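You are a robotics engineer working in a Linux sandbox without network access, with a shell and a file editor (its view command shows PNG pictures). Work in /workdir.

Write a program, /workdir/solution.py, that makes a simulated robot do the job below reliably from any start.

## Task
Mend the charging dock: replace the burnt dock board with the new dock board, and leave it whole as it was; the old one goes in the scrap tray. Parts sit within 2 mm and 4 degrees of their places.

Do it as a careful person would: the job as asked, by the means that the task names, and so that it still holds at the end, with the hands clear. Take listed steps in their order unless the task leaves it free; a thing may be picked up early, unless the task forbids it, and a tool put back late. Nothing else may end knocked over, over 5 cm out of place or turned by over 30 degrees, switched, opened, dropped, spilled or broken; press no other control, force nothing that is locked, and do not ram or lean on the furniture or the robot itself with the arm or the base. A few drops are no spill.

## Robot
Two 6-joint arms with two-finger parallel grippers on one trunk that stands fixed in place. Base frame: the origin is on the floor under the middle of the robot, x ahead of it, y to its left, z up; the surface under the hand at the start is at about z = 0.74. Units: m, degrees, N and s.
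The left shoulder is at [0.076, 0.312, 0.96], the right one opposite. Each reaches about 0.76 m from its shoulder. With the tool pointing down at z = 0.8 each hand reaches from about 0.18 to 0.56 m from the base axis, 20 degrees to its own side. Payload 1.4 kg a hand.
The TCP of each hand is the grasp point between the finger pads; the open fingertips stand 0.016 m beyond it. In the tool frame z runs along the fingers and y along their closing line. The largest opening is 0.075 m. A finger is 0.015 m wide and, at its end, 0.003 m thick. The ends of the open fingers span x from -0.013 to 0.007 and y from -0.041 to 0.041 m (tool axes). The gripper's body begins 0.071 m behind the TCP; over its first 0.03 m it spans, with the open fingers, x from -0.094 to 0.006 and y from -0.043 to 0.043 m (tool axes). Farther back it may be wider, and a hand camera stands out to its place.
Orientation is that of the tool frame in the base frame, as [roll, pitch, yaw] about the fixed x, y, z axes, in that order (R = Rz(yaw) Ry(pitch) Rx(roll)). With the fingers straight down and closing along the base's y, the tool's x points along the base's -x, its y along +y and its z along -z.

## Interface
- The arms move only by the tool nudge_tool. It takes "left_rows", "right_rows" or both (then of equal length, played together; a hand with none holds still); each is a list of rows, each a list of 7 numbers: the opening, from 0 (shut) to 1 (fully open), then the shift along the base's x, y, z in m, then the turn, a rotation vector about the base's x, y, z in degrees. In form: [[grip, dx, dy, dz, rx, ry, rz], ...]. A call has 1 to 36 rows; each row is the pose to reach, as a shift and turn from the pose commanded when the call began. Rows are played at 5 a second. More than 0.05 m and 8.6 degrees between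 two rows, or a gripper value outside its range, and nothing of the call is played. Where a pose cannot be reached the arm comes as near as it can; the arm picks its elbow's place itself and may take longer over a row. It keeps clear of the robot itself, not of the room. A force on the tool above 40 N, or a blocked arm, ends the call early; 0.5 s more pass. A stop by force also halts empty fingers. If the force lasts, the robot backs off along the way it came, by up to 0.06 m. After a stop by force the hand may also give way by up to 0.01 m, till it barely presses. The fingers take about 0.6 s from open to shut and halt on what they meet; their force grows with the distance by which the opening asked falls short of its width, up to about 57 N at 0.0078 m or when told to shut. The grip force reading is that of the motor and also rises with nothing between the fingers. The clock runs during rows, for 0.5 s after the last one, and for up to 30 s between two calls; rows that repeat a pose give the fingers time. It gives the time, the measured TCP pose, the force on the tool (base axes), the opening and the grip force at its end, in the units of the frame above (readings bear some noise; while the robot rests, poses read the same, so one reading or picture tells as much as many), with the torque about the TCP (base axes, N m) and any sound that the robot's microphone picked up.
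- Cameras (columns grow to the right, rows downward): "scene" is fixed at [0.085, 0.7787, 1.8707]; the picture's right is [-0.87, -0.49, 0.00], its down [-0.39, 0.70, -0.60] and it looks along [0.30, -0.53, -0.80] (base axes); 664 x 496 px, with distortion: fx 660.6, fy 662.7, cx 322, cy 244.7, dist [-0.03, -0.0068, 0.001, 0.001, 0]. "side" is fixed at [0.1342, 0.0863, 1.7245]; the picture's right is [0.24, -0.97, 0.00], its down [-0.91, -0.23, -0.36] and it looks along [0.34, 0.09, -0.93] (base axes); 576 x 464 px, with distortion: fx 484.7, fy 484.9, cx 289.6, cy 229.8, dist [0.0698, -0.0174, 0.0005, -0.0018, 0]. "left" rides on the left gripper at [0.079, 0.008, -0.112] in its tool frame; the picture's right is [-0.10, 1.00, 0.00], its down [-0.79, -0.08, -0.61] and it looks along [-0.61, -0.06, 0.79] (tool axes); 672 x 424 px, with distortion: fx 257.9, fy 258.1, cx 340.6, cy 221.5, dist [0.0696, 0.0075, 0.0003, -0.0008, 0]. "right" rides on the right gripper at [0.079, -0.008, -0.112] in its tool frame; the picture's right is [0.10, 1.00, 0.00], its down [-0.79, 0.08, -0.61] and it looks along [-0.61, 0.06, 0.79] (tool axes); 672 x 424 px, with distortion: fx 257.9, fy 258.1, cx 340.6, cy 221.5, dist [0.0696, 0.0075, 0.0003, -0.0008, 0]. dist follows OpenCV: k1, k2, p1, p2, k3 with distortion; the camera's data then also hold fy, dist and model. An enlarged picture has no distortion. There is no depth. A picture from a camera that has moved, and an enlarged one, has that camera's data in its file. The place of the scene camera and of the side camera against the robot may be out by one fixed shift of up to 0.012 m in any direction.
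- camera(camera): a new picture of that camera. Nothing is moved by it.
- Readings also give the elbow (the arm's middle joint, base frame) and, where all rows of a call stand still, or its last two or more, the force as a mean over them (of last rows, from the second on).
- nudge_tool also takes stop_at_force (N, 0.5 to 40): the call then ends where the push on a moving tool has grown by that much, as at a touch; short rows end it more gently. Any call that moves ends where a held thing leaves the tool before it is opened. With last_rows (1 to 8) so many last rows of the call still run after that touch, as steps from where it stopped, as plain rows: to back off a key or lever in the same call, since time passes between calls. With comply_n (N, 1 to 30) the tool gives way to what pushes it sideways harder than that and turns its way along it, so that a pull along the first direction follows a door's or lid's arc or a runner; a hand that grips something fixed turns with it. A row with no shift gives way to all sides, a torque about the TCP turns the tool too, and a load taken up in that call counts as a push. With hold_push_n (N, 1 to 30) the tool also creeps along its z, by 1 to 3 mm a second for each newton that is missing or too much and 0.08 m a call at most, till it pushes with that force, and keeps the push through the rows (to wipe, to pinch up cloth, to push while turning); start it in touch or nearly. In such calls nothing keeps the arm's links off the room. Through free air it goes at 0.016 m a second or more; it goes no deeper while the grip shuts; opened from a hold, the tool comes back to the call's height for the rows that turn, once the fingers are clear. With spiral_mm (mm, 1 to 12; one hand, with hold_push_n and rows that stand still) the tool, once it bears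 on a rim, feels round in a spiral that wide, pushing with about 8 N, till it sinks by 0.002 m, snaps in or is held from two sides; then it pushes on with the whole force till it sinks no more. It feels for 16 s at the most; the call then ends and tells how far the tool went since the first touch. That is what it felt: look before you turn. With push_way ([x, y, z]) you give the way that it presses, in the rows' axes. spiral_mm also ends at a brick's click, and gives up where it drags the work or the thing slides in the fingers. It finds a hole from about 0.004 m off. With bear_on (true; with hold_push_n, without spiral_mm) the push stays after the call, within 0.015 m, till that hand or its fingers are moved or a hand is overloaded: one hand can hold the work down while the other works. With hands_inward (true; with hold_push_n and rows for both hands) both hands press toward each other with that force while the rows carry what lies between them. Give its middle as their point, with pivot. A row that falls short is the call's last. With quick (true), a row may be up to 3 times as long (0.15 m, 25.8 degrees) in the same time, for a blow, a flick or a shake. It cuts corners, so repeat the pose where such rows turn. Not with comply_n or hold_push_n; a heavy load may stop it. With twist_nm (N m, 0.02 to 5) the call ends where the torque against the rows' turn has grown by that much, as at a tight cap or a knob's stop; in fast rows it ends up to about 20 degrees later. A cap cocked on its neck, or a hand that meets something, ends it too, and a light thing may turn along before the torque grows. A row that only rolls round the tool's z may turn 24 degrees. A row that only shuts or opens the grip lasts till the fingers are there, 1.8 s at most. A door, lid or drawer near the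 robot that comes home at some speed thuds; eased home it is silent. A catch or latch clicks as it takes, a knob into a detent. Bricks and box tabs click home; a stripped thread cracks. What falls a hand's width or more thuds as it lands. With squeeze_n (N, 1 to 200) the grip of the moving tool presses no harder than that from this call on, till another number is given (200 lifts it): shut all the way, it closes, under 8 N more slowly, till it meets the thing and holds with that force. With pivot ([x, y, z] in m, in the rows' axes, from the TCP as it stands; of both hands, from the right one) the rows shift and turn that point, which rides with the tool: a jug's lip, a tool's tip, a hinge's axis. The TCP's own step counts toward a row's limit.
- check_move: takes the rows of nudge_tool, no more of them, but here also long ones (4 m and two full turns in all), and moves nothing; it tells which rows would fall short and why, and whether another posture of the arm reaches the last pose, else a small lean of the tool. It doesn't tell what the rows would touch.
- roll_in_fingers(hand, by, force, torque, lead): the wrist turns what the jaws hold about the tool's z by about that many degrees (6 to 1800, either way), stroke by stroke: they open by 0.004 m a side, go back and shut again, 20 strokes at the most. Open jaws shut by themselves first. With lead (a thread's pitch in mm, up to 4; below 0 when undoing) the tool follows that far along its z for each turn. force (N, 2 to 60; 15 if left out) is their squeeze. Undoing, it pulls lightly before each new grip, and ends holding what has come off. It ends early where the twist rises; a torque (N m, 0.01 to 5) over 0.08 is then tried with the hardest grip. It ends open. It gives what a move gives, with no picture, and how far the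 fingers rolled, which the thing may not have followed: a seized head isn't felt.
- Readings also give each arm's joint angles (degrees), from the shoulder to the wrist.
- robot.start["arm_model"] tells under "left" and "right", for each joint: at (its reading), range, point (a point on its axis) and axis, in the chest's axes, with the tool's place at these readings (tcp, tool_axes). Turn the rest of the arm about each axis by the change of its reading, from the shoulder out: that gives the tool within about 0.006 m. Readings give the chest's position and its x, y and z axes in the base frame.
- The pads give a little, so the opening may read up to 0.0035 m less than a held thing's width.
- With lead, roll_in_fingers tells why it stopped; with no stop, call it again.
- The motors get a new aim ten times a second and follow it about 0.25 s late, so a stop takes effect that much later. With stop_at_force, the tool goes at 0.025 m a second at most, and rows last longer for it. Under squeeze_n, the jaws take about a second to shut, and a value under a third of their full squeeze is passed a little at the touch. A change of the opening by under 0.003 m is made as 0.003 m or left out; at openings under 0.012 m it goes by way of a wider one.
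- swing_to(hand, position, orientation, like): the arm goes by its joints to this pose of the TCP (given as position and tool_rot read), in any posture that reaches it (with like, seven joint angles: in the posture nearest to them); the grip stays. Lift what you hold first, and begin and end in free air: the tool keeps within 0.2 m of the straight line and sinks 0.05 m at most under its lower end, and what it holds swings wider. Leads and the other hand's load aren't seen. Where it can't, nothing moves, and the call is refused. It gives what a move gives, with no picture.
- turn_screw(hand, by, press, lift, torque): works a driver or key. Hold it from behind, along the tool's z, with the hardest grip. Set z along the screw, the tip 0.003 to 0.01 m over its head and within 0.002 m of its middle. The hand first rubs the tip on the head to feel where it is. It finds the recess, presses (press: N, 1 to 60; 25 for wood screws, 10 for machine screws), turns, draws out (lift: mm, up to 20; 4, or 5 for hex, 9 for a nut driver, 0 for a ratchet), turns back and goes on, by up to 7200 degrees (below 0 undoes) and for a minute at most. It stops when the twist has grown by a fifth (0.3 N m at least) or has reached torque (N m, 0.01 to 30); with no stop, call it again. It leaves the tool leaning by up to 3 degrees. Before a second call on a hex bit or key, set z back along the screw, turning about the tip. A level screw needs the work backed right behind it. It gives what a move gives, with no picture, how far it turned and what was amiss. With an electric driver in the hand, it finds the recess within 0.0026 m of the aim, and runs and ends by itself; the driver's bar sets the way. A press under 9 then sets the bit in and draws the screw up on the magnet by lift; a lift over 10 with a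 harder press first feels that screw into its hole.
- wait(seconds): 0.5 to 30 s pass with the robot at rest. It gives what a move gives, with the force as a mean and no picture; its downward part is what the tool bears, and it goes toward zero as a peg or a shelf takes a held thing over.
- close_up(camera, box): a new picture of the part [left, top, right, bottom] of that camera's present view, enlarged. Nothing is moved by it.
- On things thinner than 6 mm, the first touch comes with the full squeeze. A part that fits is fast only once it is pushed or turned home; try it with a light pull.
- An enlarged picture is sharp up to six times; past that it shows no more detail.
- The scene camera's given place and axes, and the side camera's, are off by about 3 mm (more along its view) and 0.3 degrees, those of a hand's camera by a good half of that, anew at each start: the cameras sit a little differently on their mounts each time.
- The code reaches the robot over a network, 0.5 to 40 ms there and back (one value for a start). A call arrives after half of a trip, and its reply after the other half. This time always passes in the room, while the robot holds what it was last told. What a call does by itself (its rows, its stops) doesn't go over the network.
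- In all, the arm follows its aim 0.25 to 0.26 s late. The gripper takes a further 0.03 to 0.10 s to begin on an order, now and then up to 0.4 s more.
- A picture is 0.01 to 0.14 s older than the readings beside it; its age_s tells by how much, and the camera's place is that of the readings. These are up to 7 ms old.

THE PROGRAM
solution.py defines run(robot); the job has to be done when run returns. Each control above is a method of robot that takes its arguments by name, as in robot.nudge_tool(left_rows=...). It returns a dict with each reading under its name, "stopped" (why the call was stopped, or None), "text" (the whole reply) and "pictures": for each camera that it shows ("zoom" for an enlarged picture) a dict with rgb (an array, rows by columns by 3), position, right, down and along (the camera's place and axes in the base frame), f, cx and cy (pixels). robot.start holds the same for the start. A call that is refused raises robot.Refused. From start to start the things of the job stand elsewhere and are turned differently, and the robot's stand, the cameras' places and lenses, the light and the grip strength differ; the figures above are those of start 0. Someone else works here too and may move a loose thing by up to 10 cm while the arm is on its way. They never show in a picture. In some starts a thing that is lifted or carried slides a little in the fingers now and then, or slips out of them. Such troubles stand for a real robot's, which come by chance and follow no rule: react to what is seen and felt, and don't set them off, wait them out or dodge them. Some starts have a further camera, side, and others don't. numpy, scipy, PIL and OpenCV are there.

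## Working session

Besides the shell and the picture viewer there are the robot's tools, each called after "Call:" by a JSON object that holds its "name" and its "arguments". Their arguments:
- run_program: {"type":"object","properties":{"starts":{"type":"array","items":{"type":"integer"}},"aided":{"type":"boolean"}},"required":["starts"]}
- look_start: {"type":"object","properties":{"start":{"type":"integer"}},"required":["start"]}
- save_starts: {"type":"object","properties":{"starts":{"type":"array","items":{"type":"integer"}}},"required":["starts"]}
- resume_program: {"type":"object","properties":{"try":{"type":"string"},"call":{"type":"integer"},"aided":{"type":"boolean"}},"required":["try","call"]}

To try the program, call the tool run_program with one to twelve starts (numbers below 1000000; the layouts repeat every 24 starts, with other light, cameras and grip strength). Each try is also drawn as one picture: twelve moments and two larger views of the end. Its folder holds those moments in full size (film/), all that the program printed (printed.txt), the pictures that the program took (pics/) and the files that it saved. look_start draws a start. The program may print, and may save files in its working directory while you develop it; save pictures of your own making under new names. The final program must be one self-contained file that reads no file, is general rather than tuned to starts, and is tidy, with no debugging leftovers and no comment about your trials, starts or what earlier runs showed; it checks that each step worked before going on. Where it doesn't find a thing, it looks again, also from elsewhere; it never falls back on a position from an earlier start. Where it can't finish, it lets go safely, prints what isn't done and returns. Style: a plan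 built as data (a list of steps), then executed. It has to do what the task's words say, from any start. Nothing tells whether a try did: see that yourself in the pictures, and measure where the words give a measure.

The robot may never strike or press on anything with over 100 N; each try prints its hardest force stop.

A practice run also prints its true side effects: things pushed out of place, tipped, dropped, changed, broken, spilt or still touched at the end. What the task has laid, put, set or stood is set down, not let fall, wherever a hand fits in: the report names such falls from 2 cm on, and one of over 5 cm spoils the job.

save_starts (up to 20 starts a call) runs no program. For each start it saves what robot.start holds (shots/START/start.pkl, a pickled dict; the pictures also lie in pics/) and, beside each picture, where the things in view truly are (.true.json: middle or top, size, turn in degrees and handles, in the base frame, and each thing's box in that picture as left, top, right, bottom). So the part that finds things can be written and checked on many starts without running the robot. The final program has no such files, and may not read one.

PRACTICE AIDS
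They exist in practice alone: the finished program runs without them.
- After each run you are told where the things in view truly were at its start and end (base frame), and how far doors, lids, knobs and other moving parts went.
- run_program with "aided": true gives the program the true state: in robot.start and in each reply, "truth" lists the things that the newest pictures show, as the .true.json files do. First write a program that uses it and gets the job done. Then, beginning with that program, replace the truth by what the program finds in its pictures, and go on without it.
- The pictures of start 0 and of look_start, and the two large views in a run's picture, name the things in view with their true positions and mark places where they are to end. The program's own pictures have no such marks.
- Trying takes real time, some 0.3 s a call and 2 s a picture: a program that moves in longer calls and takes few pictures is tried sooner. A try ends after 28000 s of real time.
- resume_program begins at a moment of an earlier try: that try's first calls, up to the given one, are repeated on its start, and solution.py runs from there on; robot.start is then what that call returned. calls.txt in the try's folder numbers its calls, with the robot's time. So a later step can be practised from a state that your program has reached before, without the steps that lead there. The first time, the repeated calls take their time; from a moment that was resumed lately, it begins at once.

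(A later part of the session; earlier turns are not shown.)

```bash
cd /workdir && cat src/p0_math.py src/p1_shapes.py src/p2_arm.py
```

```text
"""Mend the charging dock: swap its burnt board for the new one.

The dock is a stack: base, board, steel weight, push-fit cover. Every thing is found by fitting
its model to the pictures; one filter holds the things' poses together with the errors of the
arms and cameras. The job itself is the list PLAN at the end of this file.
Units are metres and radians, except in the models (mm) and where degrees are named.
"""
import contextlib
import copy
import itertools
import math
from collections import Counter, namedtuple
from functools import lru_cache

import cv2
import numpy as np
from scipy.spatial import ConvexHull, cKDTree
from scipy.spatial.transform import Rotation

MM = 0.001
DEG = math.pi / 180
TABLE = 0.74
HANDS = ('left', 'right')
OPEN = 0.075
X, Y, Z = np.eye(3)
DOWN = np.diag([-1.0, 1.0, -1.0])


class Mishap(Exception):
    """Something went wrong that another attempt may put right."""


# ---------------------------------------------------------------- poses (all take stacks, too)

def norm(v):
    return np.linalg.norm(v, axis=-1)


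def unit(v):
    return v / np.maximum(norm(v), 1e-12)[..., None]


def turn(axis, angle):
    angle = np.asarray(angle, float)[..., None, None]
    K = np.cross(np.eye(3), np.asarray(axis, float)[..., None, :])
    return np.eye(3) + np.sin(angle) * K + (1 - np.cos(angle)) * (K @ K)


def pose(R=np.eye(3), p=(0, 0, 0)):
    p = np.asarray(p, float)
    T = np.zeros(np.broadcast_shapes(R.shape[:-2], p.shape[:-1]) + (4, 4))
    T[..., :3, :3], T[..., :3, 3], T[..., 3, 3] = R, p, 1
    return T


def shift(x=0.0, y=0.0, z=0.0):
    return pose(p=np.stack(np.broadcast_arrays(x, y, z), -1))


def flat(x, y, yaw, z=TABLE):
    return shift(x, y, z) @ pose(turn(Z, yaw))


def inv(T):
    R = np.swapaxes(T[..., :3, :3], -1, -2)
    return pose(R, -(R @ T[..., :3, 3:])[..., 0])


def apply(T, P):
    return P @ np.swapaxes(T[..., :3, :3], -1, -2) + T[..., None, :3, 3]


def twist(x):
    return pose(turn(unit(x[..., 3:]), norm(x[..., 3:])), x[..., :3])


def rotvec(R):
    return Rotation.from_matrix(R).as_rotvec()


def between(A, B):
    """The shift and turn that lead from pose A to pose B, in A's axes."""
    T = inv(A) @ B
    return np.concatenate([T[..., :3, 3], rotvec(T[..., :3, :3])], -1)


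def heading(T):
    return np.arctan2(T[..., 1, 0], T[..., 0, 0])


def tilt_of(T):
    return math.acos(np.clip(T[2, 2], -1, 1))


def raised(T, height):
    return shift(z=height) @ T


def wrap(angle, period=2 * math.pi):
    return (angle + period / 2) % period - period / 2


def spread(mm, degrees):
    """A covariance from standard deviations along and about three axes."""
    return np.diag(np.concatenate([np.ones(3) * mm * MM, np.ones(3) * degrees * DEG]) ** 2)


def thin(count, most):
    """At most so many evenly spread indices."""
    return np.linspace(0, count - 1, min(count, most)).round().astype(int)


# ---------------------------------------------------------------- models of the things

AROUND = unit(np.array([d for d in itertools.product((-1, 0, 1), repeat=3) if any(d)], float))

# Mean and spread of (brightness, blue over red, green) against the table's own, in log units.
MATERIALS = {
    'table': ((-0.05, 0.0, 0.0), (0.5, 0.16, 0.1)),
    'white': ((0.45, -0.62, -0.02), (0.33, 0.17, 0.08)),
    'steel': ((0.3, -0.57, -0.03), (0.4, 0.16, 0.08)),
    'grey': ((-0.2, -0.53, -0.04), (0.36, 0.15, 0.08)),
    'black': ((-0.7, -0.62, -0.03), (0.36, 0.18, 0.09)),
    'brown': ((-0.6, -0.86, 0.0), (0.4, 0.2, 0.14)),
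    'green': ((-0.25, -0.4, 0.4), (0.42, 0.2, 0.2)),
    'wood': ((0.0, -1.22, 0.02), (0.42, 0.22, 0.09)),
    'red': ((-0.25, -1.55, -0.42), (0.45, 0.38, 0.16)),
    'pink': ((0.4, -0.85, -0.2), (0.4, 0.17, 0.08)),
    'paper': ((0.3, -0.71, -0.01), (0.55, 0.14, 0.08)),
}
MATERIAL = {name: i for i, name in enumerate(MATERIALS)}


def cuboid(x, y, z):
    return np.array(list(itertools.product(x, y, z)), float)


def grown(corners, margin):
    return (corners[:, None] + margin * AROUND).reshape(-1, 3)


def sparse(P, spacing):
    return P[np.sort(np.unique(np.floor(P / spacing + 0.37), axis=0, return_index=True)[1])]


class Solid:
    """A convex body."""

    def __init__(self, corners):
        hull = ConvexHull(corners)
        self.corners, self.triangles = corners[hull.vertices], corners[hull.simplices]
        self.normals = np.unique(hull.equations[:, :3].round(5) + 0.0, axis=0)
        self.offsets = (corners @ self.normals.T).max(0)
        self.bevels = np.unique(np.vstack([self.normals, AROUND.round(5)]), axis=0)
        self.reach = (corners @ self.bevels.T).max(0)
        self.low, self.high = corners.min(0), corners.max(0)

    def distance(self, P):
        return (P @ self.bevels.T - self.reach).max(-1)

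    def surface(self, spacing):
        points = [self.corners]
        for tri in self.triangles:
            n = int(norm(tri - np.roll(tri, 1, 0)).max() / spacing) + 2
            points.append(np.array([(i, j, n - i - j) for i in range(n + 1) for j in range(n + 1 - i)]) @ tri / n)
        return np.vstack(points)


class Shape:
    """A thing as solids, points on its edges and spots of colour. It is drawn up in mm."""

    def __init__(self, grain=5.0, ground=('table',)):
        self.grain, self.ground = grain, tuple(MATERIAL[name] for name in ground)
        self.solids, self.edges, self.spots = [], np.zeros((0, 16)), np.zeros((0, 7))

    def solid(self, corners, material=None):
        solid = Solid(np.array(corners, float) * MM)
        self.solids.append(solid)
        if material:
            P = solid.surface(0.6 * self.grain * MM)
            depth = P @ solid.normals.T - solid.offsets
            spots = np.c_[P, solid.normals[depth.argmax(1)], np.full(len(P), MATERIAL[material])]
            self.spots = np.vstack([self.spots, sparse(spots[np.sort(depth)[:, -2] < -0.6 * MM], self.grain * MM)])

    def paint(self, x, y, z, material):
        low, high = np.transpose([x, y, z]) * MM
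        self.spots[((self.spots[:, :3] >= low) & (self.spots[:, :3] <= high)).all(1), 6] = MATERIAL[material]

    def edge(self, a, b, faces=(Z, Z), weight=1.0, radius=0.0, crease=1.0, owner=-1):
        """An edge between two faces; `crease` is how well it shows where both faces are in view."""
        a, b = np.array(a, float), np.array(b, float)
        length, along = norm(b - a), unit(b - a)
        end = min(radius + 0.7, 0.3 * length)
        n = max(1, round((length - 2 * end) / (0.3 * self.grain)))
        P = a + (end + (np.arange(n)[:, None] + 0.5) / n * (length - 2 * end)) * along
        rest = np.tile([*along, *faces[0], *faces[1], radius * MM, weight, crease, owner], (n, 1))
        self.edges = np.vstack([self.edges, np.c_[P * MM, rest]])

    def outline(self, corners, normal=Z, weight=1.0):
        for a, b in zip(corners, corners[1:] + corners[:1]):
            self.edge(a, b, (normal, normal), weight)

    def rectangle(self, x, y, z, weight=1.0, normal=Z):
        self.outline([(x[0], y[0], z), (x[1], y[0], z), (x[1], y[1], z), (x[0], y[1], z)], normal, weight)

    def label(self, x, y, z, weight=1.0):
        self.outline([(-x, y, z[0]), (x, y, z[0]), (x, y, z[1]), (-x, y, z[1])], -Y, weight)

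    def ring(self, x, y, z, radius, weight=1.0):
        angles = np.linspace(0, 2 * math.pi, max(8, round(4 * radius)), endpoint=False)
        self.outline([(x + radius * math.cos(a), y + radius * math.sin(a), z) for a in angles], Z, weight)

    def wires(self, x, y, z, weight=1.0, radius=0.0, crease=1.0, foot=0.5, owner=-1):
        """The twelve edges of a box; those at its foot count `foot` times as much."""
        limits = np.sort(np.array([x, y, z], float))
        for (i, j, k), sj, sk in itertools.product(((0, 1, 2), (1, 0, 2), (2, 0, 1)), (0, 1), (0, 1)):
            ends = np.zeros((2, 3))
            ends[:, i], ends[:, j], ends[:, k] = limits[i], limits[j, sj], limits[k, sk]
            faces = np.eye(3)[[j, k]] * [[2 * sj - 1], [2 * sk - 1]]
            if k == 2 and sk == 0:
                self.edge(*ends, faces, weight * foot, owner=owner)
            else:
                self.edge(*ends, faces, weight, radius, crease, owner)

    def block(self, x, y, z, material, **look):
        self.wires(x, y, z, owner=len(self.solids), **look)
        self.solid(cuboid(x, y, z), material)

    def frame(self, x, y, z, inner_x, inner_y, material):
        """The solids of a box with an opening through it from above."""
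        for i in (0, 1):
            self.solid(cuboid(x, (y[i], inner_y[i]), z), material)
            self.solid(cuboid((x[i], inner_x[i]), y, z), material)

    def finish(self):
        most = max(len(s.normals) for s in self.solids)
        pad = [np.arange(most) % len(s.normals) for s in self.solids]
        self.normals = np.array([s.normals[i] for s, i in zip(self.solids, pad)])
        self.offsets = np.array([s.offsets[i] for s, i in zip(self.solids, pad)])
        corners = np.vstack([s.corners for s in self.solids])
        self.hull = Solid(corners).corners
        self.low, self.high = corners.min(0), corners.max(0)
        self.corners = cuboid(*np.transpose([self.low, self.high]))
        gap = self.grain * MM
        self.spots = self.spots[self.distance(self.spots[:, :3] + 0.5 * MM * self.spots[:, 3:6]) > 0.2 * MM]
        self.cloud = sparse(np.vstack([corners] + [s.surface(1.5 * gap) for s in self.solids]), 1.5 * gap)
        halo = grown(sparse(np.vstack([corners] + [s.surface(gap) for s in self.solids]), gap), gap)
        halo[:, 2] = np.maximum(halo[:, 2], 0)
        self.halo = sparse(halo[self.distance(halo) > 0.85 * gap], 1.2 * gap)
        return self

    def distance(self, P, far=0.1):
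        """How far the points lie from the thing; beyond `far`, from its bounding box."""
        out = norm(np.maximum(np.maximum(self.low - P, P - self.high), 0))
        near = out < far
        Q, best = P[near], np.full(near.sum(), np.inf)
        for solid in self.solids:
            best = np.minimum(best, solid.distance(Q))
        out[near] = best
        return out

    def hides(self, P, eye, owner=None, margin=-0.15 * MM):
        """Which of the lines from the points to the eye pass through the thing."""
        normals = self.normals.reshape(-1, 3).T
        layout = (len(P),) + self.offsets.shape
        rate = ((eye - P) @ normals).reshape(layout)
        share = (self.offsets + margin - (P @ normals).reshape(layout)) / np.where(rate == 0, 1e-12, rate)
        hit = np.where(rate < 0, share, 0).max(2) < np.where(rate >= 0, share, 1).min(2)
        if owner is not None:
            hit &= np.arange(len(self.solids)) != owner[:, None]
        return hit.any(1)

    def edges_from(self, eye):
        """Points, directions and weights of the edges that show from the eye."""
        P, along, A, B = (self.edges[:, i:i + 3] for i in (0, 3, 6, 9))
        radius, weight, crease, owner = self.edges[:, 12:].T
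        view = unit(eye - P)
        a, b = (A * view).sum(1), (B * view).sum(1)
        across = unit(np.cross(along, view))
        both = (a > 0) & (b > 0)
        out = np.where(both[:, None], unit(A + B), np.sign((across * (A + B)).sum(1))[:, None] * across)
        P = P + radius[:, None] * (out - A - B)
        weight = weight * np.where(both, crease, 1.0) * norm(np.cross(along, view))
        keep = (np.maximum(a, b) > 0.08) & (weight > 0.05)
        keep[keep] = ~self.hides(P[keep], eye, owner[keep])
        return P[keep], along[keep], weight[keep]

    def spots_from(self, eye):
        """Points, materials and apparent areas of the spots that show from the eye."""
        facing = (unit(eye - self.spots[:, :3]) * self.spots[:, 3:6]).sum(1)
        keep = facing > 0.2
        keep[keep] = ~self.hides(self.spots[keep, :3], eye)
        return self.spots[keep, :3], self.spots[keep, 6].astype(int), facing[keep] * self.grain ** 2


def base_shape():
    s = Shape()
    s.frame((-56, 56), (-29, 29), (0, 10.2), (-53.7, 53.7), (-26.7, 26.7), 'grey')
    s.solid(cuboid((-56, 56), (-29, 29), (0, 2.4)), 'grey')
    s.wires((-56, 56), (-29, 29), (0, 10.2))
    s.rectangle((-53.7, 53.7), (-26.7, 26.7), 10.2)
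    s.label(7.1, -29, (2.7, 7.8), 2)
    for a in (-1, 1):
        s.block((51.1 * a, 52.4 * a), (-18, 18), (2.4, 13.9), None, weight=0.4, foot=0)
        s.solid(cuboid((34 * a, 42 * a), (-4, 4), (2.4, 11.4)))
        s.solid(cuboid((36.5 * a, 39.5 * a), (-1.5, 1.5), (11.4, 20.3)))
        s.ring(38 * a, 0, 11.6, 5.5, 0.7)
        s.ring(38 * a, 0, 20.3, 1.6, 0.7)
        for b in (-1, 1):
            s.block((35 * a, 45 * a), (24.1 * b, 26.3 * b), (2.4, 13.9), None, weight=0.4, foot=0)
            s.rectangle((29.4 * a, 30.3 * a), (14.4 * b, 22.3 * b), 9, 0.4)
            s.rectangle((22.4 * a, 29.4 * a), (21.4 * b, 22.3 * b), 9, 0.4)
            s.ring(23 * a, 15 * b, 4.6, 2.4, 0.7)
    return s.finish()


def board_shape(burnt):
    s = Shape(4, ('table', 'pink', 'red'))
    s.block((-28, 28), (-20, 20), (0, 1.6), 'green')
    if burnt:
        s.paint((-28, -2), (-14, 13), (0, 2), 'brown')
    s.block((-8, 8), (-9, 1), (1.6, 22), 'brown' if burnt else 'black', radius=0.8, crease=0.2, foot=0.7)
    s.block((-4, 4), (-5.2, -2.8), (22, 28.6), 'brown' if burnt else 'steel', radius=0.8, crease=0.5, foot=0)
    s.block((-4.4, 4.4), (13, 20), (1.6, 4.8), 'white', radius=0.8, crease=0, foot=0.3)
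    s.block((14, 21), (7, 14), (1.6, 5), 'grey', radius=0.5, crease=0)
    s.block((-21, -13), (-5, 3), (1.6, 3), 'black', crease=0, weight=0.3 if burnt else 1)
    for y in (-9, 0):
        s.solid(cuboid((16.7, 21.3), (y - 2.3, y + 2.3), (1.6, 6.2)), 'green')
        s.paint((16, 22), (y - 3, y + 3), (6.1, 6.3), 'white')
        s.ring(19, y, 6.2, 3.1)
    return s.finish()


def weight_shape():
    s = Shape()
    s.frame((-47, 47), (-21, 21), (0, 8), (-9.6, 9.6), (-10.6, 10.6), 'steel')
    s.wires((-47, 47), (-21, 21), (0, 8), foot=0.4)
    s.rectangle((-9.6, 9.6), (-10.6, 10.6), 8)
    for x in (-38, 38):
        s.ring(x, 0, 8, 3.5, 1.5)
    return s.finish()


def cover_shape():
    s = Shape()
    s.frame((-56, 56), (-29, 29), (0, 10.4), (-53.7, 53.7), (-26.7, 26.7), 'white')
    s.frame((-56, 56), (-29, 29), (10.4, 12.4), (-9, 9), (-10, 2), 'white')
    s.wires((-56, 56), (-29, 29), (0, 12.4), foot=0.8)
    s.rectangle((-9, 9), (-10, 2), 12.4)
    s.rectangle((-9, 9), (-10, 2), 10.4, 1.5, -Z)
    s.rectangle((-53.7, 53.7), (-26.7, 26.7), 0, 0.5, -Z)
    s.block((-27.8, 27.8), (4.3, 14.5), (12.4, 61.7), 'white', radius=1.8, crease=0, foot=0, weight=0.7)
    s.block((-43.5, 43.5), (-16.7, -12), (12.4, 18.2), 'white', radius=0.5, crease=0, foot=0, weight=0.2)
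    s.label(22, 3.7, (23.8, 56))
    s.paint((-22, 22), (3, 5), (23.8, 56), 'grey')
    return s.finish()


def tray_shape():
    s = Shape(7)
    s.frame((-65, 65), (-50, 50), (0, 28), (-62, 62), (-47, 47), 'red')
    s.solid(cuboid((-65, 65), (-50, 50), (0, 4)), 'red')
    for a in (-1, 1):
        s.edge((-56, 50 * a, 28), (56, 50 * a, 28), (Z, a * Y), radius=1.2, crease=0.3, owner=(a + 1))
        s.edge((65 * a, -41, 28), (65 * a, 41, 28), (Z, a * X), radius=1.2, crease=0.3, owner=(a + 2))
        s.edge((-54, 49 * a, 0), (54, 49 * a, 0), (-Z, a * Y), weight=0.4, owner=(a + 1))
    return s.finish()


def rest_shape():
    s = Shape(6)
    s.block((-45, 45), (-36, 36), (0, 5.5), 'pink')
    s.block((-19, 19), (-13, 13), (5.5, 14), 'pink', weight=0.6)
    return s.finish()


def stamp_shape():
    s = Shape()
    s.block((-31, 31), (-16, 16), (0, 16), 'wood', radius=2.8, crease=0.2, foot=0.2)
    s.solid(cuboid((-7, 7), (-7, 7), (16, 50)), 'wood')
    s.solid(cuboid((-14, 14), (-14, 14), (50, 78)))
    knob = unit(AROUND[AROUND[:, 2] > -0.1])
    s.spots = np.vstack([s.spots, np.c_[(knob * 16.5 + (0, 0, 62)) * MM, knob, np.full(len(knob), MATERIAL['wood'])]])
    return s.finish()


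def leaflet_shape():
    s = Shape(18)
    sheet = [(-210, -96.5, 0), (210, -96.5, 0), (210, 37.5, 265), (-210, 37.5, 265)]
    s.solid(sheet + [(x, y + 2, z) for x, y, z in sheet], 'paper')
    s.solid([(x, y, z) for x in (-205, 205) for y, z in ((-90, 0), (96, 0), (-5, 170))], 'paper')
    s.outline(sheet, unit(np.array([0, -265, 134.0])))
    return s.finish()


# Height of each part's foot over the base's, when it is in its seat.
SEATS = {'burnt board': 4.4 * MM, 'new board': 4.4 * MM, 'weight': 11.4 * MM, 'cover': 10.2 * MM}
DRAWINGS = {'leaflet': leaflet_shape, 'tray': tray_shape, 'rest': rest_shape, 'stamp': stamp_shape,
            'base': base_shape, 'cover': cover_shape, 'weight': weight_shape,
            'new board': lambda: board_shape(False), 'burnt board': lambda: board_shape(True)}
# How far (degrees, about its x and y) a part may have tipped over when it lies at rest; from less than TOPPLING it rights itself.
TOPPLING = 53 * DEG
TIPPED = {'cover': ((-106, 0), (124, 0), (0, 120), (0, -120)),
          **dict.fromkeys(('new board', 'burnt board'), ((117, 0), (-129, 0), (0, 130), (0, -130)))}


@lru_cache(None)
def model(name):
    return DRAWINGS[name]()


def attitude(name, degrees):
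    """The pose of a thing that is tipped so far about its x and y, and touches level ground round the origin."""
    R = twist(np.r_[0, 0, 0, degrees, 0] * DEG)[:3, :3]
    P = model(name).hull @ R.T
    return pose(R, -np.r_[(P.min(0) + P.max(0))[:2] / 2, P[:, 2].min()])


def fingertip_shape(opening):
    """The outline of the fingertips as the hand's camera sees them, in the tool frame."""
    s = Shape(3)
    half = opening / MM / 2
    for a in (-1, 1):
        inner, outer = a * (half + 0.2), a * (half + 3.05)
        s.edge((6.2, outer, 14.5), (6.2, a * (half + 6.55), -5), (X, X))
        s.edge((6.2, inner, 15.5), (6.2, outer, 15.5), (X, X), 3)
        s.edge((5.2, inner, 15.5), (-4.6, inner, 15.5), (X, X))
        s.edge((-4.6, inner, 15.5), (-18.3, inner, 0), (X, X))
    return s.edges[:, :3], s.edges[:, 3:6], s.edges[:, 13]


def hand_pieces(hand, opening):
    """Corners of the gripper's convex pieces in the tool frame: fingers and body, then wrist and camera."""
    profiles = [[(7, 16, 3), (-4.5, 16, 3), (-26, -7, 7), (7, -7, 7)],
                [(7, -7, 7), (-26, -7, 7), (-52, -29, 15), (-52, -62, 24), (7, -62, 27), (7, -50, 27)],
                [(-52, -29, 15), (-92, -44, 22), (-92, -62, 22), (-52, -62, 24)]]
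    pieces = [[(x, a * (opening / MM / 2 + y), z) for x, z, thickness in profile for y in (0, thickness)]
              for profile in profiles for a in (-1, 1)]
    side = 8 if hand == 'left' else -8
    pieces += [cuboid((-94, 8), (-43, 43), (-80, -62)), cuboid((-94, -73), (-15, 15), (-102, -80)),
               [(30 * math.cos(a) - 44, 30 * math.sin(a), z) for a in np.arange(10) * math.pi / 5 for z in (-170, -80)],
               cuboid((-15, 75), (side - 5, side + 5), (-122, -112)), cuboid((72, 99), (side - 11, side + 11), (-133, -105))]
    return [np.array(piece, float) * MM for piece in pieces]


@lru_cache(None)
def hand_cloud(hand, opening_mm):
    solids = [Solid(piece) for piece in hand_pieces(hand, opening_mm * MM)]
    return np.vstack([sparse(solid.surface(size * MM), size * MM) for solid, size in zip(solids, (6, 6) + (12,) * 9)])


# ---------------------------------------------------------------- arms

class Arm:
    """Kinematics of one arm, without its unused third joint."""
    STIFFNESS = np.array([80.0, 80.0, 80.0, 10.0, 10.0, 10.0])

    def __init__(self, start, hand):
        given = start['arm_model'][hand]
        chest = pose(np.array(start['chest axes'], float).T, start['chest position'])
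        used = [0, 1, 3, 4, 5, 6]
        self.at = np.radians(given['at'])[used]
        self.limits = np.radians(given['range'])[used]
        self.axes = unit(np.array(given['axis'])[used] @ chest[:3, :3].T)
        self.points = apply(chest, np.array(given['point'])[used])
        self.home = chest @ pose(Rotation.from_matrix(np.transpose(given['tool_axes'])).as_matrix(), given['tcp'])
        self.shoulder = self.points[0]
        side, bend, roll = self.axes[[1, 4, 5]]
        out = np.cross(side, Z)
        along = np.linalg.lstsq(np.stack([bend, -roll], 1), self.points[5] - self.points[4], rcond=None)[0]
        self.points[5] += along[1] * roll
        self.wrist_in_tool = apply(inv(self.home), self.points[5:])
        plane = [complex((p - self.shoulder) @ out, p[2]) for p in self.points[[1, 2, 3, 5]]]
        self.root, self.links = plane[0], np.diff(plane)
        self.heading = math.atan2(out[1], out[0])
        self.wrist_axes = np.stack([side, bend, np.cross(side, bend)], 1)

    def frames(self, q):
        """How each link has moved from the model's posture."""
        T, out = np.eye(4), []
        for i, (axis, point) in enumerate(zip(self.axes, self.points)):
            R = turn(axis, q[..., i] - self.at[i])
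            T = T @ pose(R, point - R @ point)
            out.append(T)
        return out

    def forward(self, q):
        return self.frames(q)[-1] @ self.home

    def jacobian(self, q):
        """Shift and turn of the tool for each joint's turn, in the base's axes."""
        frames = np.stack(self.frames(q), -3)
        axes = (frames[..., :3, :3] @ self.axes[..., None])[..., 0]
        points = apply(frames, self.points[:, None])[..., 0, :]
        tcp = (frames[..., -1:, :, :] @ self.home)[..., :3, 3]
        return np.swapaxes(np.concatenate([np.cross(axes, tcp - points), axes], -1), -1, -2)

    def give(self, q, force):
        """How far the joints' aim has to lead them for the tool to press with this force."""
        return np.asarray(force, float) @ self.jacobian(q)[..., :3, :] / self.STIFFNESS

    def room(self, q):
        return np.minimum(q - self.limits[:, 0], self.limits[:, 1] - q).min(-1) / DEG

    def solve(self, T):
        """Joint angles (elbow up) for poses of the tool, and how many degrees they keep from their limits."""
        w = apply(T, self.wrist_in_tool)[..., 0, :] - self.shoulder
        swing = np.arctan2(w[..., 1], w[..., 0]) - self.heading
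        R = turn(Z, -swing) @ T[..., :3, :3] @ self.home[:3, :3].T
        x, y, z = np.moveaxis(R @ self.axes[5] @ self.wrist_axes, -1, 0)
        x0, _, z0 = self.axes[5] @ self.wrist_axes
        sign = math.copysign(1, z0)
        bend = sign * (np.arcsin(np.clip(x, -1, 1)) - math.asin(x0))
        pitch = np.arctan2(-y * sign, z * sign)
        rest = np.swapaxes(turn(self.axes[1], pitch) @ turn(self.axes[4], bend), -1, -2) @ R @ self.axes[4]
        roll = np.arctan2(rest @ np.cross(self.axes[5], self.axes[4]), rest @ self.axes[4])
        span = norm(w[..., :2]) + 1j * (w[..., 2] + self.shoulder[2]) - self.root - self.links[2] * np.exp(-1j * pitch)
        upper, fore = np.abs(self.links[:2])
        cosine = (np.abs(span) ** 2 - upper ** 2 - fore ** 2) / (2 * upper * fore)
        fold = np.arccos(np.clip(cosine, -1, 1))
        rise = np.angle(span) + np.arctan2(fore * np.sin(fold), upper + fore * np.cos(fold))
        first, second = np.angle(self.links[0]) - rise, np.angle(self.links[1]) - rise + fold
        q = self.at + np.stack([swing * self.axes[0, 2], first, second - first, pitch - second, bend, roll], -1)
        middle = self.limits.mean(1)
        q = middle + wrap(q - middle)
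        return q, np.minimum(self.room(q), fold / DEG - 12)

    def balls(self, q):
        """Centres and radii of balls that hold the arm from its foot to its wrist."""
        frames = self.frames(q)
        foot, shoulder, elbow, knuckle, wrist = self.points[[0, 1, 2, 3, 5]]
        line = unit(knuckle - elbow)
        crook = elbow + 0.045 * np.cross(line, self.axes[1]) + 0.012 * line
        motor = wrist + 0.05 * np.sign(self.axes[4] @ (knuckle - elbow)) * self.axes[4]
        share = np.linspace(0, 1, 7)[:, None]
        groups = [(0, foot[None], 0.055), (1, shoulder + share * (elbow - shoulder), 0.047),
                  (2, crook + share * (knuckle - crook), 0.047), (3, np.array([(knuckle + wrist) / 2, motor, wrist]), 0.043)]
        return (np.concatenate([apply(frames[i], P) for i, P, _ in groups], -2),
                np.concatenate([np.full(len(P), radius) for _, P, radius in groups]))


def read_pose(readings, hand):
    return pose(Rotation.from_euler('xyz', readings[hand + '_tool_rot'], degrees=True).as_matrix(), readings[hand + '_position'])
```

```bash
cd /workdir && cat src/p3_vision.py src/p4_world.py
```

```text
# ---------------------------------------------------------------- finding things in pictures

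TINT = np.array([[1 / 3, -1, -0.5], [1 / 3, 0, 1], [1 / 3, 1, -0.5]], np.float32)
# Of a fit: how well the edges agree, how many of them and what share are in clear view, and how well the colours agree.
Fit = namedtuple('Fit', 'pose info pull quality count share colour', defaults=[0.0] * 4)


class Picture:
    """A picture with its lens, its colours against the table's, and a mask of what is to be ignored."""

    def __init__(self, data, table=None):
        self.rgb = cv2.GaussianBlur(data['rgb'].astype(np.float32) + 15, (0, 0), 0.7)
        self.size = np.array(self.rgb.shape[1::-1])
        self.f = np.array([data['f'], data.get('fy', data['f'])], float)
        self.centre = np.array([data['cx'], data['cy']], float)
        self.lens = np.array(data.get('dist', np.zeros(5)), float)
        self.mask = np.zeros(self.rgb.shape[:2], np.uint8)
        self.mask[[0, -1]] = self.mask[:, [0, -1]] = 1
        tint = np.log(self.rgb) @ TINT
        some = tint[::3, ::3].reshape(-1, 3)
        self.table = np.array((4.65, 0.64, 0.03) if table is None else table)
        for width in ((9, 0.3, 0.18), (0.6, 0.15, 0.08)):
            near = some[(np.abs(some - self.table) < width).all(1)]
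            if len(near) > 0.06 * len(some):
                self.table = np.median(near, 0)
        self.tint = tint - self.table.astype(np.float32)
        self.maps = {}

    def project(self, P):
        x = P[..., :2] / np.maximum(P[..., 2:], 0.005)
        if self.lens.any():
            k1, k2, p1, p2, k3 = self.lens
            x = np.clip(x, -4, 4)
            a, b = x[..., 0], x[..., 1]
            r = np.minimum(a * a + b * b, 3.0)
            gain = 1 + r * (k1 + r * (k2 + r * k3))
            x = np.stack([a * gain + 2 * p1 * a * b + p2 * (r + 2 * a * a), b * gain + p1 * (r + 2 * b * b) + 2 * p2 * a * b], -1)
        return x * self.f + self.centre

    def pixels(self, uv):
        u, v = np.moveaxis(np.clip(uv + 0.5, 0, self.size - 1).astype(int), -1, 0)
        return v, u

    def ignore(self, corners):
        """Mask a convex body, given in the camera's frame."""
        corners = corners[corners[:, 2] > 0.005]
        if len(corners) > 2:
            outline = cv2.convexHull(np.clip(self.project(corners), -9000, 9000).round().astype(np.int32))
            cv2.fillConvexPoly(self.mask, outline, 1)

    def likeness(self, materials):
        """For each pixel, from 0 to 1, how well it fits one of the materials."""
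        if materials not in self.maps:
            looks = [np.array(list(MATERIALS.values())[i], np.float32) for i in materials]
            off = np.min([np.square((self.tint - mean) / width) @ np.ones(3, np.float32) for mean, width in looks], 0)
            self.maps[materials] = 1 / (1 + np.square(off / 5))
        return self.maps[materials]

    def colour_score(self, spots, T):
        """From 0 to 1, how well the colours fit a thing at each of these poses in the camera's frame."""
        P, materials, areas, halo, ground = spots
        bare = self.likeness(ground)
        v, u = self.pixels(self.project(apply(T, P)))
        value = 0.4 * (1 - bare[v, u])
        for material in np.unique(materials):
            own = materials == material
            value[..., own] += 0.6 * self.likeness((material,))[v[..., own], u[..., own]]
        inside = np.where(self.mask[v, u], 0.45, value) @ areas / max(areas.sum(), 1e-9)
        v, u = self.pixels(self.project(apply(T, halo)))
        return inside * (np.where(self.mask[v, u], 0.65, bare[v, u]).sum(-1) + 4.5) / (len(halo) + 5)

    def track(self, edges, T):
        """For the edge points in clear view: pixel, normal, weight, and how they move along the normal with the pose."""
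        Q = apply(T, edges[0])
        uv = self.project(Q)
        keep = (Q[:, 2] > 0.02) & (self.mask[self.pixels(uv)] == 0)
        P, along, weight, Q, uv = (a[keep] for a in (*edges, Q, uv))
        slope = np.stack([self.project(Q + 1e-5 * T[:3, i]) - uv for i in range(3)], 2) / 1e-5
        normal = unit((slope @ along[..., None])[..., 0])[:, ::-1] * (1, -1)
        rate = (normal[:, None] @ slope)[:, 0]
        return uv, normal, weight, np.hstack([rate, np.cross(P, rate)])

    def steps(self, uv, normal, reach):
        """Offsets along the points' normals, and the size and strength (0 to 1) of the steps in colour there."""
        s = np.arange(-int(reach) - 2, int(reach) + 2.1, 0.5)
        along = normal[:, ::-1] * (1, -1)
        grid = uv[:, None, None] + s[:, None, None] * normal[:, None, None] + np.array([[-1.7], [0], [1.7]]) * along[:, None, None]
        profile = cv2.remap(self.rgb, grid.reshape(len(uv), -1, 2).astype(np.float32), None, cv2.INTER_LINEAR,
                            borderMode=cv2.BORDER_REPLICATE).reshape(len(uv), len(s), 3, 3).sum(2)
        step, size = norm(profile[:, 3:] - profile[:, :-3]), norm(np.log(profile[:, 4:-1] / profile[:, 1:-4])) / 1.5
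        s = s[2:-3] + 0.25
        before, peak, after = step[:, :-2], step[:, 1:-1], step[:, 2:]
        clear = self.mask[self.pixels(uv[:, None] + s[:, None] * normal[:, None])] == 0
        strength = np.where((peak >= before) & (peak > after) & clear, size ** 2 / (size ** 2 + 0.05 ** 2), 0)
        return s + np.clip(0.25 * (before - after) / np.minimum(before - 2 * peak + after, -1e-6), -0.25, 0.25), size, strength

    def scan(self, edges, guess, cov):
        """Poses near the guess, the best one first, at which many edges lie on steps in colour."""
        uv, normal, weight, J = self.track(edges, guess)
        if len(uv) < 8:
            return guess[None]
        random, root = np.random.default_rng(0), np.linalg.cholesky(cov)
        J, weight = J @ root, weight / weight.sum()
        strength = self.steps(uv, normal, np.clip(3 * norm(J).max(), 3, 70))[2]
        z, places = 1.2 * random.normal(size=(1000, 6)), np.arange(strength.shape[1])
        for width in np.maximum(np.geomspace(max(0.3 * norm(J).mean(), 1.0), 0.2 * self.f[0] / guess[2, 3] * MM, 5), 0.8):
            near = np.max([np.roll(strength, k, 1) * math.exp(-(k / width) ** 2 / 8) for k in range(-int(4 * width), int(4 * width) + 1)], 0)
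            at = np.clip(2 * z @ J.T + len(places) / 2, 0, len(places) - 1).astype(int)
            best = z[np.argsort(0.003 * (z ** 2).sum(1) - near[np.arange(len(J)), at] @ weight)[:25]]
            scatter = np.linalg.cholesky(np.linalg.inv(3 * np.eye(6) + 3 * J.T @ (weight[:, None] * J) / width ** 2))
            z = np.vstack([best, np.repeat(best, 20, 0) + random.normal(size=(500, 6)) @ scatter.T])
        return guess @ twist(best @ root.T)

    def match(self, edges, T, guess, info, sigmas):
        """Draw the pose T to the picture's edges, within ever fewer mm, while a prior holds it near the guess."""
        scale = self.f[0] / max(T[2, 3], 0.03) * MM
        for sigma in sigmas:
            uv, normal, weight, J = self.track(edges, T)
            if len(uv) < 8:
                return Fit(T, np.zeros((6, 6)), np.zeros(6))
            width = max(sigma * scale, 0.8)
            offset, size, strength = self.steps(uv, normal, np.clip(2.5 * width, 3, 40))
            best = np.arange(len(uv)), (strength * (0.7 + np.minimum(size, 0.3)) * np.exp(-0.5 * (offset / width) ** 2)).argmax(1)
            offset, strength, away, x = offset[best], strength[best], between(guess, T), np.zeros(6)
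            for _ in range(3):
                agree = weight * strength / (1 + ((offset - J @ x) / (0.7 * width)) ** 2) ** 2
                trust = agree / (12 * ((0.1 * scale) ** 2 + 0.25 ** 2))
                H = J.T @ (trust[:, None] * J)
                x = np.linalg.solve(H + info, J.T @ (trust * offset) - info @ away)
            T = T @ twist(x)
        return Fit(T, H, info @ (away + x), agree.sum() / (weight.sum() + 3), weight.sum())


class Figure:
    """A thing with the parts that sit in it, and other things that may hide it: (shape, pose in its frame) each."""

    def __init__(self, members, screens=()):
        self.members, self.screens = members, list(screens)
        self.corners = np.vstack([apply(T, shape.corners) for shape, T in members])

    def showing(self, P, eye, own=None, margin=-0.15 * MM):
        keep = np.ones(len(P), bool)
        for i, (shape, T) in enumerate(self.members + self.screens):
            back = inv(T)
            Q, at = apply(back, P), apply(back, eye[None])[0]
            middle, line = (shape.low + shape.high) / 2, unit(at - Q)
            near = keep & (norm(np.cross(middle - Q, line)) < norm(shape.high - middle) + 0.01)
            if shape is not own and near.any():
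                keep[near] = ~shape.hides(Q[near], at, margin=margin + (i >= len(self.members)) * MM)
        return keep

    def edges(self, eye):
        found = []
        for shape, T in self.members:
            P, along, weight = shape.edges_from(apply(inv(T), eye[None])[0])
            keep = self.showing(apply(T, P), eye, shape)
            found.append((apply(T, P)[keep], along[keep] @ T[:3, :3].T, weight[keep]))
        return [np.concatenate(a) for a in zip(*found)]

    def spots(self, eye, most=200):
        found, halo = [], []
        for shape, T in self.members:
            P, materials, areas = shape.spots_from(apply(inv(T), eye[None])[0])
            keep = self.showing(apply(T, P), eye, shape)
            found.append((apply(T, P)[keep], materials[keep], areas[keep]))
            rim = apply(T, shape.halo)
            halo.append(rim[self.showing(2 * rim - eye, eye, margin=0.4 * shape.grain * MM)])
        found, halo = [np.concatenate(a) for a in zip(*found)], np.vstack(halo)
        return [a[thin(len(a), most)] for a in found] + [halo[thin(len(halo), most)], self.members[0][0].ground]


def eye_of(T):
    return inv(T)[:3, 3]


def colour_fit(picture, spots, guess, cov, count=300):
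    """Poses near the guess whose colours fit well, the best one first, and its score."""
    random, root = np.random.default_rng(0), np.linalg.cholesky(cov)
    mean, scatter = np.zeros(6), 1.3 * np.eye(6)
    for _ in range(6):
        z = mean + random.normal(size=(count, 6)) @ scatter.T
        z[0] = mean
        poses = guess @ twist(z @ root.T)
        scores = picture.colour_score(spots, poses)
        best = np.argsort(0.003 * (z ** 2).sum(1) - scores)[:count // 12]
        mean = z[best].mean(0)
        scatter = np.linalg.cholesky(0.8 * np.cov(z[best].T) + 0.2 * scatter @ scatter.T)
    return poses[best], scores[best[0]]


def locate(picture, figure, guess, cov):
    """The pose in the camera's frame that fits the picture best, given a guess and its covariance."""
    cov = cov + spread(0.3, 0.3)
    info, root = np.linalg.inv(cov), np.linalg.cholesky(cov)
    doubt = norm(norm(apply(guess @ twist(root.T), figure.corners) - apply(guess, figure.corners)).mean(1))
    centres = [guess]
    if doubt > 4 * MM:
        centres += list(colour_fit(picture, figure.spots(eye_of(guess)), guess, cov)[0][:12:4])
    spots = figure.spots(eye_of(centres[-1]))
    few = [a[thin(len(a), 220)] for a in figure.edges(eye_of(centres[-1]))]
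    tries = [picture.match(few, T, guess, info, (2, 1.4, 1, 0.7, 0.5, 0.35)) for T in centres]

    def merit(fit):
        away = between(guess, fit.pose)
        return fit.quality + 0.3 * picture.colour_score(spots, fit.pose) - 0.002 * away @ info @ away

    for reach in (doubt, 4 * MM, 2 * MM):
        centre = guess if reach is doubt else max(tries, key=merit).pose
        starts = picture.scan(few, centre, cov * min(reach / doubt, 1.5) ** 2)[::12]
        tries = [max(tries, key=merit)] + [picture.match(few, T, guess, info, (0.7, 0.5, 0.35)) for T in starts]
    T = max(tries, key=merit).pose
    edges, whole = figure.edges(eye_of(T)), Figure(figure.members).edges(eye_of(T))
    fit = picture.match(edges, T, guess, info / 4, (0.7, 0.5, 0.35, 0.3, 0.3))
    return fit._replace(share=fit.count / whole[2].sum(), colour=float(picture.colour_score(spots, fit.pose)))


def sweep(picture, camera, figure, area, yaws, most=3):
    """The likeliest places, as (score, pose), of a thing that stands somewhere in this area of the table."""
    size = np.ptp(figure.corners, axis=0)
    step = max(size[:2].min() / 5, 0.008)
    x, y = (a.ravel() for a in np.meshgrid(*(np.arange(low, high, step) for low, high in area)))
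    view = inv(camera)
    at = picture.pixels(picture.project(apply(view, np.c_[x, y, np.full(len(x), TABLE + size[2] / 3)])))
    busy = (picture.likeness(figure.members[0][0].ground) < 0.5) & (picture.mask == 0)
    keep = cv2.dilate(busy.astype(np.uint8), np.ones((5, 5), np.uint8))[at] > 0
    poses = flat(x[keep], y[keep], np.array(yaws)[:, None])
    scores = np.zeros(poses.shape[:2])
    for i, yaw in enumerate(yaws):
        scores[i] = picture.colour_score(figure.spots(eye_of(view @ flat(x.mean(), y.mean(), yaw)), 50), view @ poses[i])
    poses, scores, found = poses.reshape(-1, 4, 4), scores.ravel(), []
    while len(found) < most and scores.max(initial=0) > 0.25:
        best = poses[scores.argmax()]
        scores[norm(poses[:, :3, 3] - best[:3, 3]) < 0.6 * size[0]] = 0
        cov = spread((0.6 * step / MM, 0.6 * step / MM, 0.1), (0.1, 0.1, 12))
        near, score = colour_fit(picture, figure.spots(eye_of(view @ best)), view @ best, cov, 150)
        found.append((score, camera @ near[0]))
    return sorted(found, key=lambda item: -item[0])


# ---------------------------------------------------------------- what is believed about the world

LYING = spread((0, 0, 0.3), (0.25, 0.25, 0))


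def given_pose(picture):
    axes = np.transpose([picture['right'], picture['down'], picture['along']])
    return pose(Rotation.from_matrix(axes).as_matrix(), picture['position'])


class World:
    """A Kalman filter over the arms' joint errors and the poses of cameras and things.

    Each camera and thing hangs on a parent: a hand, the dock's base, or None for the room.
    """
    JOINT_ERROR = np.radians([1.0, 1.0, 1.5, 3.0, 3.0, 3.0])
    JOINT_DRIFT = np.radians([0.3, 0.3, 0.4, 1.0, 0.8, 0.8])
    JOINT_JITTER = np.radians([0.06, 0.05, 0.06, 0.12, 0.1, 0.1])

    def __init__(self, start):
        self.arms = {hand: Arm(start, hand) for hand in HANDS}
        self.cameras = [name for name in ('side', 'scene') + HANDS if name in start['pictures']]
        names = list(HANDS) + [name + ' camera' for name in self.cameras] + list(DRAWINGS)
        self.block = {name: slice(6 * i, 6 * i + 6) for i, name in enumerate(names)}
        self.P = np.zeros((6 * len(names),) * 2)
        self.value, self.parent, self.joints, self.opening = {}, {}, {}, {}
        self.read(start)
        for hand in HANDS:
            self.put(hand, None, np.zeros(6), np.diag(self.JOINT_ERROR ** 2))
        for name in self.cameras:
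            T = given_pose(start['pictures'][name])
            if name in HANDS:
                self.put(name + ' camera', name, inv(read_pose(start, name)) @ T, spread(1.8, 0.25))
            else:
                self.put(name + ' camera', None, T, spread(7, 0.35))

    def read(self, readings):
        for hand, arm in self.arms.items():
            joints = arm.solve(read_pose(readings, hand))[0]
            way = np.abs(joints - self.joints.get(hand, joints)).sum() / DEG
            self.loosen(hand, np.diag(self.JOINT_DRIFT ** 2 * min(way / 100, 1) + self.JOINT_JITTER ** 2 * min(way / 2, 1)))
            self.joints[hand], self.opening[hand] = joints, max(readings[hand + '_grip_width'], 0.0)

    def put(self, name, parent, value, cov):
        own = self.block[name]
        self.P[own] = self.P[:, own] = 0
        self.parent[name], self.value[name], self.P[own, own] = parent, value, cov

    def loosen(self, name, cov):
        self.P[self.block[name], self.block[name]] += cov

    def chain(self, name):
        return [name] + self.chain(self.parent[name]) if name else []

    def knows(self, name):
        return name is None or name in self.value and self.knows(self.parent[name])

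    def things(self):
        return [name for name in DRAWINGS if self.knows(name)]

    def within(self, name):
        """The things that go along with this thing or hand, itself first if it is one."""
        found = [other for other in DRAWINGS if other in self.value and self.parent[other] == name]
        return [name] * (name in DRAWINGS) + [inner for other in found for inner in self.within(other)]

    def at(self, name, varied=None, change=None):
        if name is None:
            return np.eye(4)
        x = change if name == varied else np.zeros(6)
        if name in HANDS:
            return self.arms[name].forward(self.joints[name] + self.value[name] + x)
        return self.at(self.parent[name], varied, change) @ self.value[name] @ twist(x)

    def relative(self, a, b):
        """The pose of b in a's frame, and how it changes with the filter's state."""
        T, J = inv(self.at(a)) @ self.at(b), np.zeros((6, len(self.P)))
        for name in set(self.chain(a)) ^ set(self.chain(b)):
            varied = inv(self.at(a, name, 1e-6 * np.eye(6))) @ self.at(b, name, 1e-6 * np.eye(6))
            J[:, self.block[name]] = between(T, varied).T / 1e-6
        return T, J

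    def expect(self, a, b):
        T, J = self.relative(a, b)
        return T, J @ self.P @ J.T

    def measure(self, a, b, T, info, pull=np.zeros(6), floor=np.zeros((6, 6))):
        """Take in that b is at T in a's frame: `info` and `pull` give the measure's weight and slope, `floor` its least error."""
        soften = np.linalg.inv(np.eye(6) + info @ floor)
        info, pull, total = soften @ info, soften @ pull, np.zeros(len(self.P))
        for attempt in range(4):
            now, J = self.relative(a, b)
            S = J @ self.P @ J.T
            solver = np.linalg.inv(np.eye(6) + info @ S)
            force = solver @ (pull - info @ (between(T, now) - J @ total))
            surprise = force @ S @ force
            if attempt == 0 and surprise > 25:
                self.loosen(b, np.diag((S @ force) ** 2) + spread(0.5, 0.5))
                continue
            change, total = self.P @ J.T @ force - total, self.P @ J.T @ force
            for name, value in self.value.items():
                x = change[self.block[name]]
                self.value[name] = value + x if name in HANDS else value @ twist(x)
        self.P -= self.P @ J.T @ solver @ info @ J @ self.P
        self.P = (self.P + self.P.T) / 2

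    def hang(self, name, parent, cov):
        """Let the thing go along with another parent from now on."""
        T, J = self.relative(parent, name)
        change = np.eye(len(self.P))
        change[self.block[name]] = J
        self.P = change @ self.P @ change.T
        self.parent[name], self.value[name] = parent, T
        self.loosen(name, cov)

    def lay(self, name, height=TABLE):
        """Take in that the thing lies flat at this height."""
        T = self.at(name)
        self.measure(None, name, flat(T[0, 3], T[1, 3], heading(T), height), np.linalg.pinv(LYING))

    def keep_above_table(self, name):
        """Take in that the thing does not reach into the table; tell whether that can be believed."""
        T = self.at(name)
        sunk = TABLE - apply(T, model(name).hull)[:, 2].min()
        if 0 < sunk < 8 * MM:
            up = np.r_[T[2, :3], 0, 0, 0] / (0.3 * MM)
            self.measure(None, name, raised(T, sunk), np.outer(up, up))
        return sunk < 8 * MM

    def misfit(self, name):
        """How a part lies off its seat, in the base's frame."""
        return between(self.at('base') @ shift(z=SEATS[name]), self.at(name))

    def members(self, name, without=()):
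        return [(model(part), np.eye(4) if part == name else self.value[part]) for part in self.within(name) if part not in without]

    def figure(self, name, masked=()):
        back, own = inv(self.at(name)), self.within(name) + list(masked)
        return Figure(self.members(name, masked), [(model(other), back @ self.at(other)) for other in self.things() if other not in own])

    def mask_robot(self, picture, camera):
        view = inv(self.at(camera + ' camera'))
        for hand, arm in self.arms.items():
            tool, pieces = view @ self.at(hand), hand_pieces(hand, self.opening[hand])
            for piece in pieces[:7] if hand == camera else pieces:
                picture.ignore(apply(tool, grown(piece, 1.2 * MM if hand == camera else 10 * MM)))
            if hand != camera:
                centres, radii = arm.balls(self.joints[hand] + self.value[hand])
                for centre, radius in zip(apply(view, centres), radii):
                    picture.ignore(grown(centre[None], radius + 12 * MM))
```

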